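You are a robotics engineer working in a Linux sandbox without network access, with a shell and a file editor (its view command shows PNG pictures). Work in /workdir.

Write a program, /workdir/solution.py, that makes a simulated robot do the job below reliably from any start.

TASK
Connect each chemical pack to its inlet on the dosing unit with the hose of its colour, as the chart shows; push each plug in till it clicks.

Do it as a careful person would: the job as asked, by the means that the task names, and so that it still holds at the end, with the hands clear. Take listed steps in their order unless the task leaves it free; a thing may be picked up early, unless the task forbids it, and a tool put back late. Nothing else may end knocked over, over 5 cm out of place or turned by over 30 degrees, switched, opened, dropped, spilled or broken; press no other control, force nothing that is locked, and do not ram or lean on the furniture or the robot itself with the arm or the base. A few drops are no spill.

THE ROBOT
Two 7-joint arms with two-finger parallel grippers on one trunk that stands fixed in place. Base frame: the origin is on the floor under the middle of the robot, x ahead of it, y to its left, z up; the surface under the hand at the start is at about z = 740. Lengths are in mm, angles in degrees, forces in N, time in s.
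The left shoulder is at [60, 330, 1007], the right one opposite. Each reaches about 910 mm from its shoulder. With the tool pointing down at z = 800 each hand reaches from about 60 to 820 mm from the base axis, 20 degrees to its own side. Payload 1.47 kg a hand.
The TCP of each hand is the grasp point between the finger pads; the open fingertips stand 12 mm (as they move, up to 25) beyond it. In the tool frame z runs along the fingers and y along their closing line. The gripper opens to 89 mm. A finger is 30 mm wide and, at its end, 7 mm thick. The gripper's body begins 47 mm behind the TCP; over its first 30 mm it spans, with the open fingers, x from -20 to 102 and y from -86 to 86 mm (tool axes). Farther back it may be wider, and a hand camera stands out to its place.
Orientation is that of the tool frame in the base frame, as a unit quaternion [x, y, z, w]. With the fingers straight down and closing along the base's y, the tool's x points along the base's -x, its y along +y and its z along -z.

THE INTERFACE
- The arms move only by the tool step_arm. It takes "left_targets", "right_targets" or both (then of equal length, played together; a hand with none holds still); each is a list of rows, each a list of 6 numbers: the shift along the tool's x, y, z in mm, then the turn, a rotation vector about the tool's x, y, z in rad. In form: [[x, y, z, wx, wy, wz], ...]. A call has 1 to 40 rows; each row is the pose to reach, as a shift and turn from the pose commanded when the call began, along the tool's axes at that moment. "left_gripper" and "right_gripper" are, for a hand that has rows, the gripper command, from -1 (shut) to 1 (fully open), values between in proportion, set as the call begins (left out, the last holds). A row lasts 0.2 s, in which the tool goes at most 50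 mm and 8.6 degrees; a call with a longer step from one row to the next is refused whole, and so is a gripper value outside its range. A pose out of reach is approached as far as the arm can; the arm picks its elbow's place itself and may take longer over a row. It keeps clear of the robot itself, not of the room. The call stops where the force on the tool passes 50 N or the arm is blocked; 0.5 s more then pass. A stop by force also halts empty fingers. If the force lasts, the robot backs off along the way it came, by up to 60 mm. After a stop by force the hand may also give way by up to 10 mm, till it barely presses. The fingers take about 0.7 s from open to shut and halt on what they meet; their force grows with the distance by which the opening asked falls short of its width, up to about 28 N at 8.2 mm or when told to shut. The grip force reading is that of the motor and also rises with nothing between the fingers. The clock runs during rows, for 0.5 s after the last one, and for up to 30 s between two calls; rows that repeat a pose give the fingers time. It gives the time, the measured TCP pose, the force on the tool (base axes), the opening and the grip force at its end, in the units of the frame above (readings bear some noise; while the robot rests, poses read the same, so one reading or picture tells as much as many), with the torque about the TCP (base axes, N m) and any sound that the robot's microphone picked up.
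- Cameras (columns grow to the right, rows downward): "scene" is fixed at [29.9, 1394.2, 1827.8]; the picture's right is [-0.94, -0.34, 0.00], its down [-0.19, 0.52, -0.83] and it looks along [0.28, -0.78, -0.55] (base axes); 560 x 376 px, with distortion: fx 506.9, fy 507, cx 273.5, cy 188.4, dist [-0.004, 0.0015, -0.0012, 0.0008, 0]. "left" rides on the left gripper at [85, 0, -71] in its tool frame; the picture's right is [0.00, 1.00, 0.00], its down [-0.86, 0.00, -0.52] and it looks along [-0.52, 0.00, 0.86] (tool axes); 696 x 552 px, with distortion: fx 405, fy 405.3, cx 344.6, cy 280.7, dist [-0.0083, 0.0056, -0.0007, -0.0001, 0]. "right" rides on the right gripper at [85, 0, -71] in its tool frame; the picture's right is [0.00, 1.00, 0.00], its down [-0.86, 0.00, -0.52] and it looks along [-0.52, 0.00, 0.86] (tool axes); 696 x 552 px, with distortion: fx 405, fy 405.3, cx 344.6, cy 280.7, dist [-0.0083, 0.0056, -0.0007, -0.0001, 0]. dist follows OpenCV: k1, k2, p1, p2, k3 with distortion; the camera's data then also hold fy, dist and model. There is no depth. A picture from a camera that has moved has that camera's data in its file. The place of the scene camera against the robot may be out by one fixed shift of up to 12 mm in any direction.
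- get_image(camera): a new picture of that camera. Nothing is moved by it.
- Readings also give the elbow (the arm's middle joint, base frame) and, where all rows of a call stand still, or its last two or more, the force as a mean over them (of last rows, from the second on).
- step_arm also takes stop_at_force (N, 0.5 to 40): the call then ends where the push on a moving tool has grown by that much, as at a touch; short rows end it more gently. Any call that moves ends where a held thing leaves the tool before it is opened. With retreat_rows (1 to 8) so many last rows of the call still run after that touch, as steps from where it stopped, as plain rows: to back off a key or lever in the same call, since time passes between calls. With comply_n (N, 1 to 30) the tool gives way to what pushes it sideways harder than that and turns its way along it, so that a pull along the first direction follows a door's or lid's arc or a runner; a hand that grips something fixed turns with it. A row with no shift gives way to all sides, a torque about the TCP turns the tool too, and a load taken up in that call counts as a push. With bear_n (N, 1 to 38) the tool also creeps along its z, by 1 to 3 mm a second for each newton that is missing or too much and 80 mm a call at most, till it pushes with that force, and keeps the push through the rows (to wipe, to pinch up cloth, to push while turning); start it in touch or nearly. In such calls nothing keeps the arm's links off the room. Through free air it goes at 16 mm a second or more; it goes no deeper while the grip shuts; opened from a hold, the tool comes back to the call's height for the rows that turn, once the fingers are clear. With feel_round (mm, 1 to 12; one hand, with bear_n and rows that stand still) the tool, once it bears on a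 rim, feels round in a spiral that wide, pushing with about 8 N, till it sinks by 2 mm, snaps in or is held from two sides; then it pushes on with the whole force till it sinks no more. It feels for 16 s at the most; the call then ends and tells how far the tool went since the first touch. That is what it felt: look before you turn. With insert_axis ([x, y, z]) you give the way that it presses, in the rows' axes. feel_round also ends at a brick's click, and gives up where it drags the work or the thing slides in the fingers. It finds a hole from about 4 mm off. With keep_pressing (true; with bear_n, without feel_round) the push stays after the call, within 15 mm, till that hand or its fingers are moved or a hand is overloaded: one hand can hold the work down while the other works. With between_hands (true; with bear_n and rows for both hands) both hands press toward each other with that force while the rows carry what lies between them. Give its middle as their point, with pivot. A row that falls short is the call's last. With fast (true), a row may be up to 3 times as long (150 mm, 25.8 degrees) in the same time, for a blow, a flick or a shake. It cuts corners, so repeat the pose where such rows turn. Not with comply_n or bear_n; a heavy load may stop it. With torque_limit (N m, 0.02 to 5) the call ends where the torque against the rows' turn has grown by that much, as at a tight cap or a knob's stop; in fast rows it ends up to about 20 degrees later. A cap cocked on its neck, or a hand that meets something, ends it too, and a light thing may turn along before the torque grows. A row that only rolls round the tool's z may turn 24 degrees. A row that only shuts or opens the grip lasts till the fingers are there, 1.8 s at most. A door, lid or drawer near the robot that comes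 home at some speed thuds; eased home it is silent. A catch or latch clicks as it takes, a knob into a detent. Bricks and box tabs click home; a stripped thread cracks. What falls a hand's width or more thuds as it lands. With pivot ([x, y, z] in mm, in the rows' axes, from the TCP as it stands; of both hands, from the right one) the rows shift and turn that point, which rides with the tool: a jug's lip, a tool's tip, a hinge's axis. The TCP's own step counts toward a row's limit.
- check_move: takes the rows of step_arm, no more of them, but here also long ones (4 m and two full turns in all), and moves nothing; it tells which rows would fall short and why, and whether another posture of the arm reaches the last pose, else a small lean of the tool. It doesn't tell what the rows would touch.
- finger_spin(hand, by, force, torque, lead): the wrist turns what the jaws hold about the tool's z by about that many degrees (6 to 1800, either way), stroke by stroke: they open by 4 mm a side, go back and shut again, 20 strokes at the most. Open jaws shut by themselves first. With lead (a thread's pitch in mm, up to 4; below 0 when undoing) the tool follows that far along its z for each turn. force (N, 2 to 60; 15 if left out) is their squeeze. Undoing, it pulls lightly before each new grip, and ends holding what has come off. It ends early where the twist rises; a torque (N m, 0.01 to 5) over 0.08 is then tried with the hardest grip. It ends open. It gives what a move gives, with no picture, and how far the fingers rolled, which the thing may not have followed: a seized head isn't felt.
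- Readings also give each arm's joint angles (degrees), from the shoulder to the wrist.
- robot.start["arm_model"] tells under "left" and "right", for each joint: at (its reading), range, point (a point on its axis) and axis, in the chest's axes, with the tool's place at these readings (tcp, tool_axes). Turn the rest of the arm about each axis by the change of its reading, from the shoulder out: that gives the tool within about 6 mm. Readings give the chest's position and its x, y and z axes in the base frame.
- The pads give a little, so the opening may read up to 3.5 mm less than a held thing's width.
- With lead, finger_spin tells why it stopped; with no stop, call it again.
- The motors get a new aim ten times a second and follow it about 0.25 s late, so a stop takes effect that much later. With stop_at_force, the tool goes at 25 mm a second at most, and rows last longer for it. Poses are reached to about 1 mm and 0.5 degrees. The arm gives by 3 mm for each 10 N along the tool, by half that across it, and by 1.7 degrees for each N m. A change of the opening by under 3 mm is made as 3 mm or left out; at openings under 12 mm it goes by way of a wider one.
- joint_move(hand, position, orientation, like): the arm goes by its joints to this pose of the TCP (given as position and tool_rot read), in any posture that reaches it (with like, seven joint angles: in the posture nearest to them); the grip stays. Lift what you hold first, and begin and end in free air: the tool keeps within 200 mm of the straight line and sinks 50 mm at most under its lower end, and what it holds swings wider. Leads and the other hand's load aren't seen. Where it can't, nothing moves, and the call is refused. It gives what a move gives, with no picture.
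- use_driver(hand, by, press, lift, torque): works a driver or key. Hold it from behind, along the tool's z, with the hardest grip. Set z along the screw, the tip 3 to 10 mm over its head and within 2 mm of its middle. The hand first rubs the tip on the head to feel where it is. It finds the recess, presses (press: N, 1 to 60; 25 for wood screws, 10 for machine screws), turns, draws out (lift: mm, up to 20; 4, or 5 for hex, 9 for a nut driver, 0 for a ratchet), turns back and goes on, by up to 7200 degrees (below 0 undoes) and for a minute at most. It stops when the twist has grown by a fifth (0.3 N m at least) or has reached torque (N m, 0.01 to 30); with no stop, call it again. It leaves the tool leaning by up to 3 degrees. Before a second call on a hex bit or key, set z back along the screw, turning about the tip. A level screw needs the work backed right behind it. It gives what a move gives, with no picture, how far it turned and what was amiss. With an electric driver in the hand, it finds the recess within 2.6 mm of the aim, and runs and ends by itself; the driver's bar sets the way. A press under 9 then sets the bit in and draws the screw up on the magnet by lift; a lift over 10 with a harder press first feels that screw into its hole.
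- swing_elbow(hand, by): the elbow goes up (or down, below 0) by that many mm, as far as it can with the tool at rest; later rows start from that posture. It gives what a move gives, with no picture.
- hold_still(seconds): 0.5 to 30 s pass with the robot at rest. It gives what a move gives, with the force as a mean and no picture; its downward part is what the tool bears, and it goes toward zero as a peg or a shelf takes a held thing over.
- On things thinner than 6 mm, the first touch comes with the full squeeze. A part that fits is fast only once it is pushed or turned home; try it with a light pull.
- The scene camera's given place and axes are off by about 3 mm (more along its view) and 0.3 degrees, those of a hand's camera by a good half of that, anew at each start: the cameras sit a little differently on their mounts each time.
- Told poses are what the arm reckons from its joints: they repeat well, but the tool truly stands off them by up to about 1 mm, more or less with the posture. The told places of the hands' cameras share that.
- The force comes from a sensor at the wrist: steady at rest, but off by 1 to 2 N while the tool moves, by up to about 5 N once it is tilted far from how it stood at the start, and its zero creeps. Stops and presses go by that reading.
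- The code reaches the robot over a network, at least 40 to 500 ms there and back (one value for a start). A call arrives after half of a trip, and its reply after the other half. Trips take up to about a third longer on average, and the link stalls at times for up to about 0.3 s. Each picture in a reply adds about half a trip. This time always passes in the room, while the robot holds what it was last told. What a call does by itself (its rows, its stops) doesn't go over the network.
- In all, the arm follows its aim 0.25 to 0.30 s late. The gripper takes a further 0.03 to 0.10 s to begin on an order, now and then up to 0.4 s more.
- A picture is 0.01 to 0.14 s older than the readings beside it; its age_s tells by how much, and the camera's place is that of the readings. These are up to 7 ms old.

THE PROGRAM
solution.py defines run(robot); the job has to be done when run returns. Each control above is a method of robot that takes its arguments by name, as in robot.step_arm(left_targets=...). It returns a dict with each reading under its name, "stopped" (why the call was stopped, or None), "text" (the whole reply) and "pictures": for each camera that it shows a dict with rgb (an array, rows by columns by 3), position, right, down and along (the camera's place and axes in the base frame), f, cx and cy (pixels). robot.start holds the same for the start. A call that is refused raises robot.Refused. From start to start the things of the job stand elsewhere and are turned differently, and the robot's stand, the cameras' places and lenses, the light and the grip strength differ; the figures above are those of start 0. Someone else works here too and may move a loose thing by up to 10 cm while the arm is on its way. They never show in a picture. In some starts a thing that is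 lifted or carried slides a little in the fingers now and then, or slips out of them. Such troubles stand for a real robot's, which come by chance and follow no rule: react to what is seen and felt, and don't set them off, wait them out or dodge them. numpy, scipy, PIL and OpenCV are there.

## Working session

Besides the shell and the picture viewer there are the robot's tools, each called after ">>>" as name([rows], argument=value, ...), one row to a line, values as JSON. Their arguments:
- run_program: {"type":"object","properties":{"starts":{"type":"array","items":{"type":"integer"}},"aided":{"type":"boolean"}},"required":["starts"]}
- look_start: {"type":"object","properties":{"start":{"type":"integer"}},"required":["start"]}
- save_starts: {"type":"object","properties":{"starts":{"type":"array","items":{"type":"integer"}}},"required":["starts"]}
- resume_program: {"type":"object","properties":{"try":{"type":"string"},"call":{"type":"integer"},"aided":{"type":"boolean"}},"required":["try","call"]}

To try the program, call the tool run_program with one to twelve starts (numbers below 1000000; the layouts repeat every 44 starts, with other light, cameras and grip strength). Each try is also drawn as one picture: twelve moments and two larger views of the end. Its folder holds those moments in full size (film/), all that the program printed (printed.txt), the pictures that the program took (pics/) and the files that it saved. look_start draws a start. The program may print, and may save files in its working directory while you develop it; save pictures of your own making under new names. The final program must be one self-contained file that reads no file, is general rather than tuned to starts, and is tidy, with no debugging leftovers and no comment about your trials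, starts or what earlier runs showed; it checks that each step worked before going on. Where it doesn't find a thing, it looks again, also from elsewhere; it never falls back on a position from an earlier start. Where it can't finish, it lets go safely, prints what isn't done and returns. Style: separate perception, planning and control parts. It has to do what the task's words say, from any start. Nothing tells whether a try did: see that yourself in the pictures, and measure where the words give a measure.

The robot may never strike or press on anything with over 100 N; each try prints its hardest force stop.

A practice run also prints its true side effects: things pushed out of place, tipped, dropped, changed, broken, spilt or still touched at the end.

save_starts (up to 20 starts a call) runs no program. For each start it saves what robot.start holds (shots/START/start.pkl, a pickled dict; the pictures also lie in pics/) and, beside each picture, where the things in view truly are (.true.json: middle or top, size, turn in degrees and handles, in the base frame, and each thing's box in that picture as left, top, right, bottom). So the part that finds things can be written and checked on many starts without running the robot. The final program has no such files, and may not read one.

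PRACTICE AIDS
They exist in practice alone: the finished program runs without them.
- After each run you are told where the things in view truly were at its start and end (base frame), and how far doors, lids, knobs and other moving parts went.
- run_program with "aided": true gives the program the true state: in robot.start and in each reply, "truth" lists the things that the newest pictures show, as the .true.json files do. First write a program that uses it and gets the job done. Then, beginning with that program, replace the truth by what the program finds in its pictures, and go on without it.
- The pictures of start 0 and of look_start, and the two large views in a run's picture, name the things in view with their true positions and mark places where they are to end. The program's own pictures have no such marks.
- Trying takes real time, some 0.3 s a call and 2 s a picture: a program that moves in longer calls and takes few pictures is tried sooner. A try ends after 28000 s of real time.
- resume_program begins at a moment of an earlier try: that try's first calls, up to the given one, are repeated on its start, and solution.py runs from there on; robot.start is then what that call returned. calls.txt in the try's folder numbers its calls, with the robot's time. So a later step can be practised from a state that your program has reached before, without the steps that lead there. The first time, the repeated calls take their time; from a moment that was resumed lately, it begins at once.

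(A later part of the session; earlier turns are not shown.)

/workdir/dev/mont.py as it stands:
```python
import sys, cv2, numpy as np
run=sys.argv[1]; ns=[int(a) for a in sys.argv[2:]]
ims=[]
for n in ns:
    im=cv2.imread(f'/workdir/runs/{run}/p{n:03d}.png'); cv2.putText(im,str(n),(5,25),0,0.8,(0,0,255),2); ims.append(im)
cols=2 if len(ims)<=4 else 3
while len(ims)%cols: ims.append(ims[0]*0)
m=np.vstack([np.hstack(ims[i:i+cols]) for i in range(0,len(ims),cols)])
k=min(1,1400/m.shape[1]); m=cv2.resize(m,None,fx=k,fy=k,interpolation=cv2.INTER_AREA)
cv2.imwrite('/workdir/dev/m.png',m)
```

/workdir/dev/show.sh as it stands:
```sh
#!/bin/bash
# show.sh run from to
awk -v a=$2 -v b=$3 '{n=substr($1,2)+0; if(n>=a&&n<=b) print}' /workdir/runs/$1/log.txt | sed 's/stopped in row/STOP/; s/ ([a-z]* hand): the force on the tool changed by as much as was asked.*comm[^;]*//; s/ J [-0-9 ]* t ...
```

View /workdir/dev/m.png

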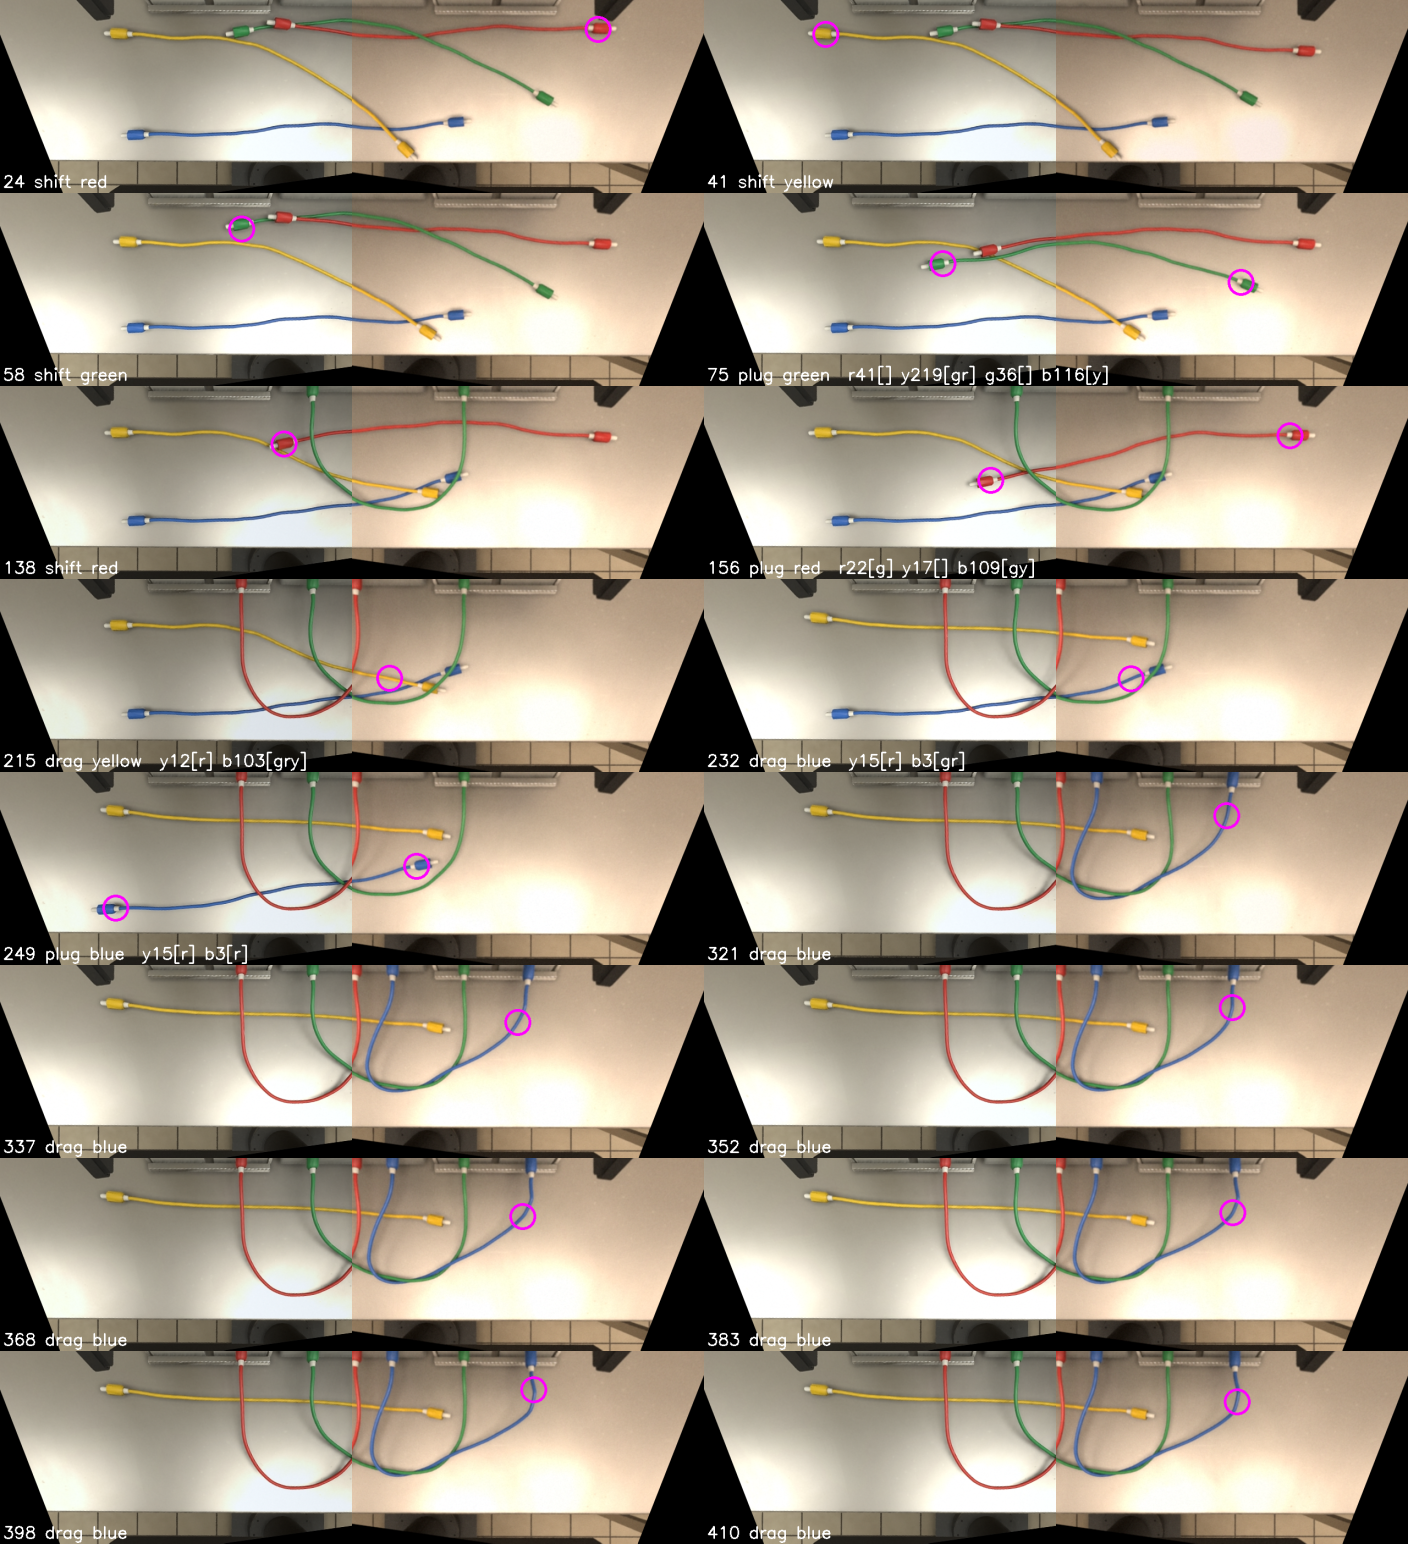

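```bash
cd /workdir; dev/show.sh 011_start28 265 316 | grep -v ' \. l\|fit table' | cut -c1-140; python3 dev/mont.py 011_start28 $(ls runs/011_start28 | grep -E '^p(27[0-9]|31[0-6])' | tr -dc '0-9\n' | tail -4)
```

```text
#265    . r 3 P(350.1 -108.0 770.9|-78.0 26.0 0.1) F [0.6 0.9 0.8] o17.6 t453/641  
#265 > connect ()
#266    . r 20 P(380.2 -280.1 868.7|-4.5 26.5 -0.1) F [0.0 -0.5 0.3] o17.6 t478/696  
#267    . r 3 P(400.8 -306.4 850.2|-0.1 26.3 0.1) F [0.0 -0.6 0.7] o17.6 t482/704  
#268    . r 2 P(410.3 -305.5 800.9|0.4 26.3 0.0) F [0.2 -0.8 0.3] o17.6 t484/709  
#270 held 270 blue P(-0.1 0.0 -0.2|0.0 0.0 0.0)
#270 hole 270 [-0.0 0.1 0.1]
#271    . r 1 P(410.4 -305.4 801.1|0.2 26.3 -0.1) F [0.3 -0.9 0.3] o17.6 t486/715  
#272 held 272 blue P(0.1 0.0 0.4|0.0 0.0 0.0)
#272 hole 272 [-0.0 0.0 0.4]
#272 > enter (Hold(left blue-inlet@[508.8 -79.9 788.5]:empty P(-1.5 0.0 24.7|-0.0 -26.1 0.0)))
#275 < push empty depth 7.24 F [-4.4 0.0 1.1]
#275 > enter (Hold(right blue-pack@[511.3 -305.3 789.6]:empty P(-1.9 0.0 24.9|-0.0 -26.3 0.0)))
#276    . r 3 P(467.8 -305.4 811.2|0.4 26.3 0.0) F [-0.1 -0.7 0.2] o17.6 t496/737  
#277    . r 7 P(472.3 -305.5 810.8|0.4 26.3 0.0) F [-0.8 -0.8 -0.2] o17.6 t498/742 STOP 7
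#278    . r 2 P(473.6 -305.3 810.6|0.2 26.3 -0.1) F [-5.2 -0.6 3.5] o17.6 t499/743  
#279    . r 2 P(475.9 -305.2 811.0|0.4 25.9 0.0) F [-3.2 -0.9 -0.5] o17.6 t500/745  
#280    . r 2 P(477.6 -305.1 810.8|0.2 26.2 -0.3) F [-6.1 -0.3 1.2] o17.6 t501/747  
#281    . r 2 P(478.1 -305.3 810.6|0.2 26.1 -0.1) F [-10.7 0.0 3.4] o17.6 t502/748  
#281 < push empty depth 7.40 F [-10.6 0.7 3.2]
#281 > press_home (Hold(left blue-inlet@[508.8 -79.9 788.5]:entered P(-1.5 0.0 24.7|-0.0 -26.1 0.0)))
#289 < push clicked depth 13.88 F [-15.7 2.5 1.2]
#295 > press_home (Hold(right blue-pack@[511.3 -305.3 789.6]:entered P(-1.9 0.0 24.9|-0.0 -26.3 0.0)))
#296    . r 2 P(478.5 -305.3 810.6|0.2 26.1 -0.1) F [-14.0 0.0 6.4] o17.6 t518/771  
#297    . r 2 P(480.0 -305.4 810.1|0.2 25.8 -0.1) F [-14.6 0.0 3.9] o17.6 t519/773  
#298    . r 2 P(480.1 -305.5 810.1|0.3 25.7 -0.1) F [-19.5 0.7 5.6] o17.6 t520/774  
#299    . r 2 P(480.2 -305.4 809.9|0.1 25.9 0.1) F [-24.2 0.8 6.8] o17.6 t521/775  
#300    . r 2 P(480.5 -305.4 809.9|-0.0 25.5 0.0) F [-28.4 -0.1 8.3] o17.6 t522/776  
#301    . r 2 P(480.6 -305.5 809.7|0.1 25.8 0.1) F [-29.0 -0.1 6.5] o17.6 t523/778  
#302    . r 2 P(480.9 -305.4 809.5|0.3 25.8 -0.3) F [-33.7 0.3 7.5] o17.6 t524/779  
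#302 < push entered depth 10.07 F [-33.6 1.0 7.3]
#303    . r 2 P(480.6 -305.1 813.0|0.2 27.0 -0.1) F [-6.2 -1.4 -9.6] o17.6 t525/781  
#304    . r 2 P(480.4 -305.0 812.7|-0.0 27.7 0.0) F [-9.3 -1.0 -0.2] o17.6 t526/782  
#305    . r 2 P(480.2 -304.9 813.1|-0.1 27.7 0.0) F [-1.7 -2.8 -8.8] o17.6 t528/783  
#306    . r 2 P(479.9 -305.4 812.6|0.3 28.2 0.1) F [-9.5 -1.0 3.4] o17.6 t528/785  
#307    . r 3 P(479.9 -305.4 812.5|0.1 28.4 0.1) F [0.5 -1.2 1.1] o27.7 t531/787  
#308    . r 5 P(452.4 -305.1 865.8|0.1 28.5 0.1) F [0.2 -1.0 0.8] o27.7 t533/790  
#308 > press_again (blue-pack@[511.3 -305.3 789.6]:entered)
#311    . r 1 P(472.1 -305.0 881.1|0.2 26.1 -0.1) F [0.7 -0.9 0.9] o27.7 t540/793  
#312 standoff 312 blue None
#313    . r 1 P(470.7 -281.0 871.3|0.1 26.2 -0.0) F [0.1 -0.9 0.3] o27.7 t540/795  
#314 standoff 314 blue None
#315    . r 2 P(471.5 -330.4 856.3|0.2 26.2 0.1) F [0.1 -0.9 0.2] o27.7 t542/797  
#316 standoff 316 blue None
#316 < check_socket None
```

View /workdir/dev/m.png

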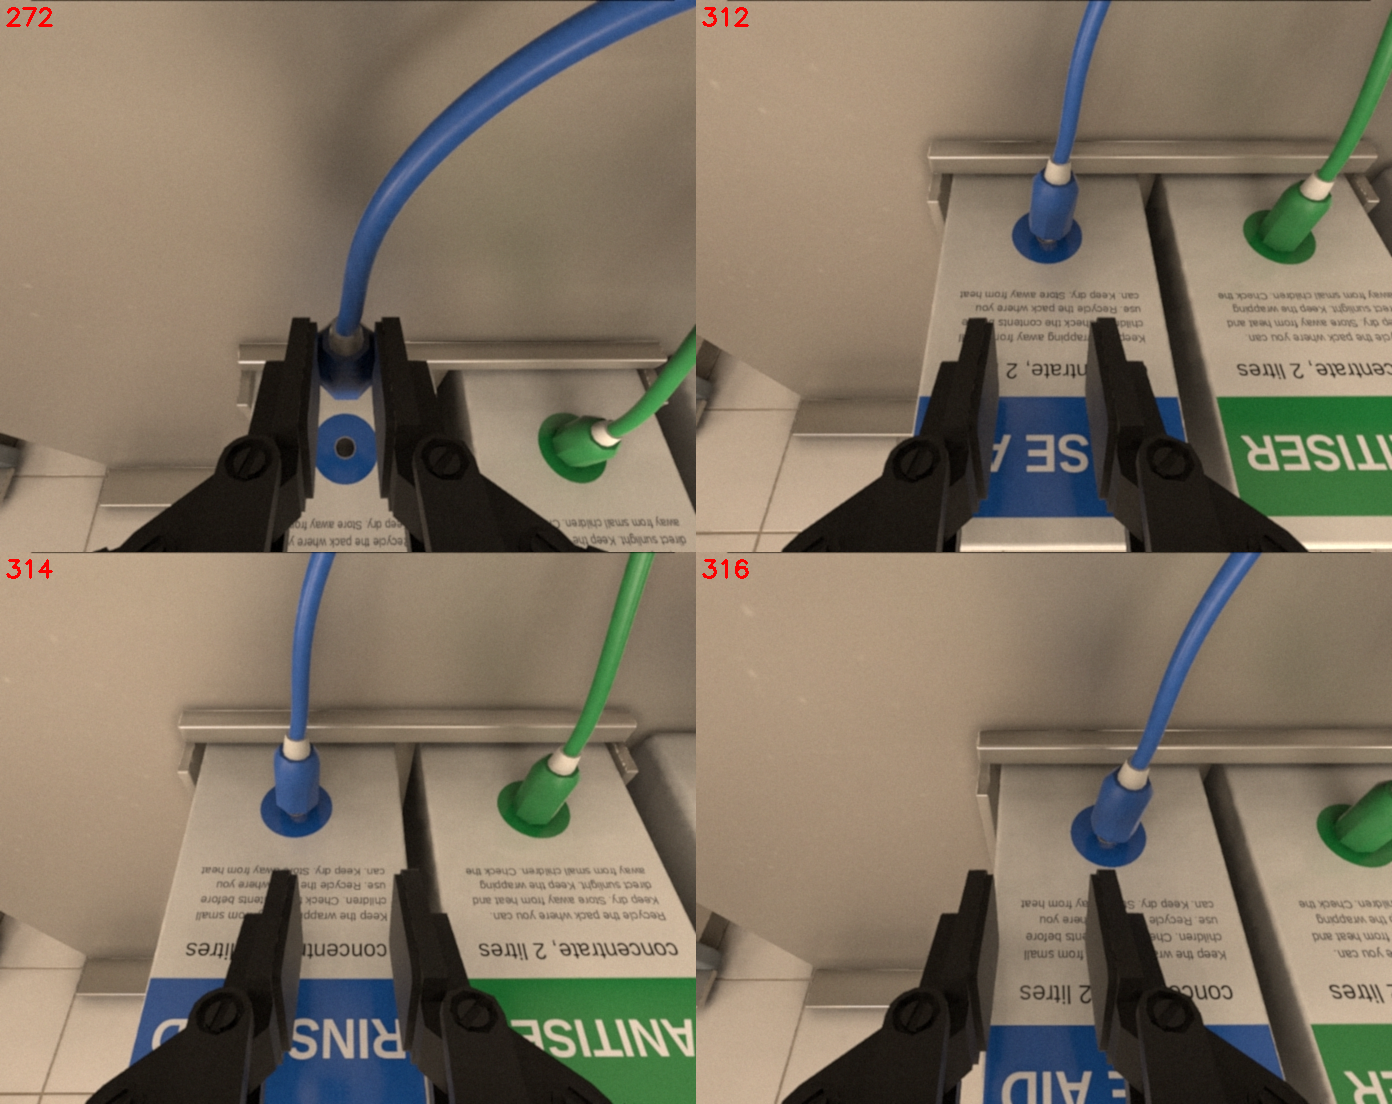

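```bash
cd /workdir && wc -l src/*.py && cat build.sh && cat src/a_common.py
```

```text
  127 src/a_common.py
  551 src/b_perception.py
  495 src/c_planning.py
  137 src/d_control.py
  505 src/e_job.py
 1815 total
#!/bin/bash
# build.sh [final]
cd /workdir; if [ "$1" = final ]; then cat src/*.py > solution.py; else cat src/*.py dev/debug.py > solution.py; fi
python3 -m py_compile solution.py && wc -l solution.py
"""Connect each chemical pack to its inlet on the dosing unit with the hose of its colour.

Parts: facts and geometry, perception, planning, control, and the job that ties them together.
Lengths are in mm, angles in degrees and forces in N.
"""
import itertools
from contextlib import suppress
from dataclasses import dataclass
from functools import cached_property, lru_cache

import cv2
import numpy as np
from scipy import ndimage
from scipy.optimize import least_squares, linear_sum_assignment
from scipy.spatial.transform import Rotation

# ======================================================================================
# Facts and geometry
# ======================================================================================

HANDS = {"left": 1.0, "right": -1.0}            # the side of the robot that each arm is on
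UP = np.array([0.0, 0.0, 1.0])
FINGERS_DOWN = np.diag([-1.0, 1.0, -1.0])
TABLE = 740.0
TABLE_DEPTH, TABLE_HALF_WIDTH = 280.0, 640.0     # from the middle of the station's front

# Hue and saturation of the hoses, their plugs and the discs on the packs.
COLOURS = {"red": (0.0, 0.56), "yellow": (49.0, 0.60), "green": (139.0, 0.42), "blue": (221.0, 0.52)}

# A plug, along its axis from the middle of its eight-sided barrel.
BARREL_R, BARREL_HALF, TAPER, TAPER_R = 9.0, 14.0, 5.0, 6.5
SPIGOT, COLLAR, COLLAR_R, HOSE_R, HOSE_LENGTH = 14.0, 8.0, 4.6, 3.2, 540.0
TIP = np.array([BARREL_HALF + SPIGOT, 0.0, 0.0])
PLUGS_APART = HOSE_LENGTH + 2 * (BARREL_HALF + COLLAR)

# The station: the discs round the sockets, and what stands out from its front.
PACK_DISC_R, INLET_DISC_R, HOLE_R = 16.0, 14.0, 4.3
PACK_HALF_WIDTH, STATION_HEIGHT, STATION_DEPTH, CHART_BEHIND = 62.0, 192.0, 175.0, 135.0
RAIL_OUT, RAIL_HEIGHT, PUMP_OUT, PUMP_R, PUMP_HEIGHT = 13.0, 14.0, 15.0, 23.0, 123.0

# The gripper, in the tool frame.
FULL_OPENING, PAD_HALF, PAD_THICK, FINGER_END = 89.0, 15.0, 7.0, 25.5


class Trouble(Exception):
    """A step did not work; the hand is to be made safe and the step planned anew."""


class Moved(Exception):
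    """A plug is not where it was seen; the step is to be planned anew."""


def unit(v):
    v = np.asarray(v, float)
    return v / np.linalg.norm(v, axis=-1, keepdims=True)


def turn(axis, degrees):
    return Rotation.from_rotvec(np.radians(degrees) * np.asarray(axis, float)).as_matrix()


def heading(v):
    return float(np.degrees(np.arctan2(v[1], v[0])))


def pitch_of(v):
    return float(np.degrees(np.arctan2(v[2], np.hypot(v[0], v[1]))))


def axis_frame(yaw, pitch=0.0, roll=0.0):
    """A frame whose x has this heading and rises by pitch; roll turns it about that x."""
    return turn(UP, yaw) @ turn([0, 1, 0], -pitch) @ turn([1, 0, 0], roll)


def level(pose):
    """The same axis, without roll."""
    along = pose.R[:, 0]
    return Pose(pose.p, axis_frame(heading(along), pitch_of(along)))


def tool_axes(yaw, tilt, roll=0.0):
    """Fingers down, then tilted towards the heading, with the camera trailing."""
    return axis_frame(yaw, 0.0, roll) @ axis_frame(0.0, tilt) @ FINGERS_DOWN


def tool_angles(axes):
    """The yaw, tilt and roll that give these tool axes."""
    yaw, roll, pitch = Rotation.from_matrix(axes @ FINGERS_DOWN).as_euler("ZXY", degrees=True)
    return np.array([yaw, -pitch, roll])


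@dataclass
class Pose:
    p: np.ndarray
    R: np.ndarray

    def apply(self, points):
        return np.asarray(points, float) @ self.R.T + self.p

    def local(self, points):
        return (np.asarray(points, float) - self.p) @ self.R

    def __matmul__(self, other):
        return Pose(self.apply(other.p), self.R @ other.R)

    def inverse(self):
        return Pose(-self.p @ self.R, self.R.T)

    def shifted(self, by):
        return Pose(self.p + np.asarray(by, float), self.R)

    def slid(self, by):
        """Shifted along its own axes."""
        return Pose(self.apply(by), self.R)

    def turned(self, yaw, pitch=0.0, roll=0.0):
        """Turned about its own axes."""
        return Pose(self.p, self.R @ axis_frame(yaw, pitch, roll))

    def gap(self, other):
        """Distance and angle to another pose."""
        angle = Rotation.from_matrix(self.R.T @ other.R).magnitude()
        return float(np.linalg.norm(other.p - self.p)), float(np.degrees(angle))

    def towards(self, other, share):
        spin = Rotation.from_matrix(self.R.T @ other.R).as_rotvec()
        return Pose(self.p + share * (other.p - self.p), self.R @ Rotation.from_rotvec(share * spin).as_matrix())
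```

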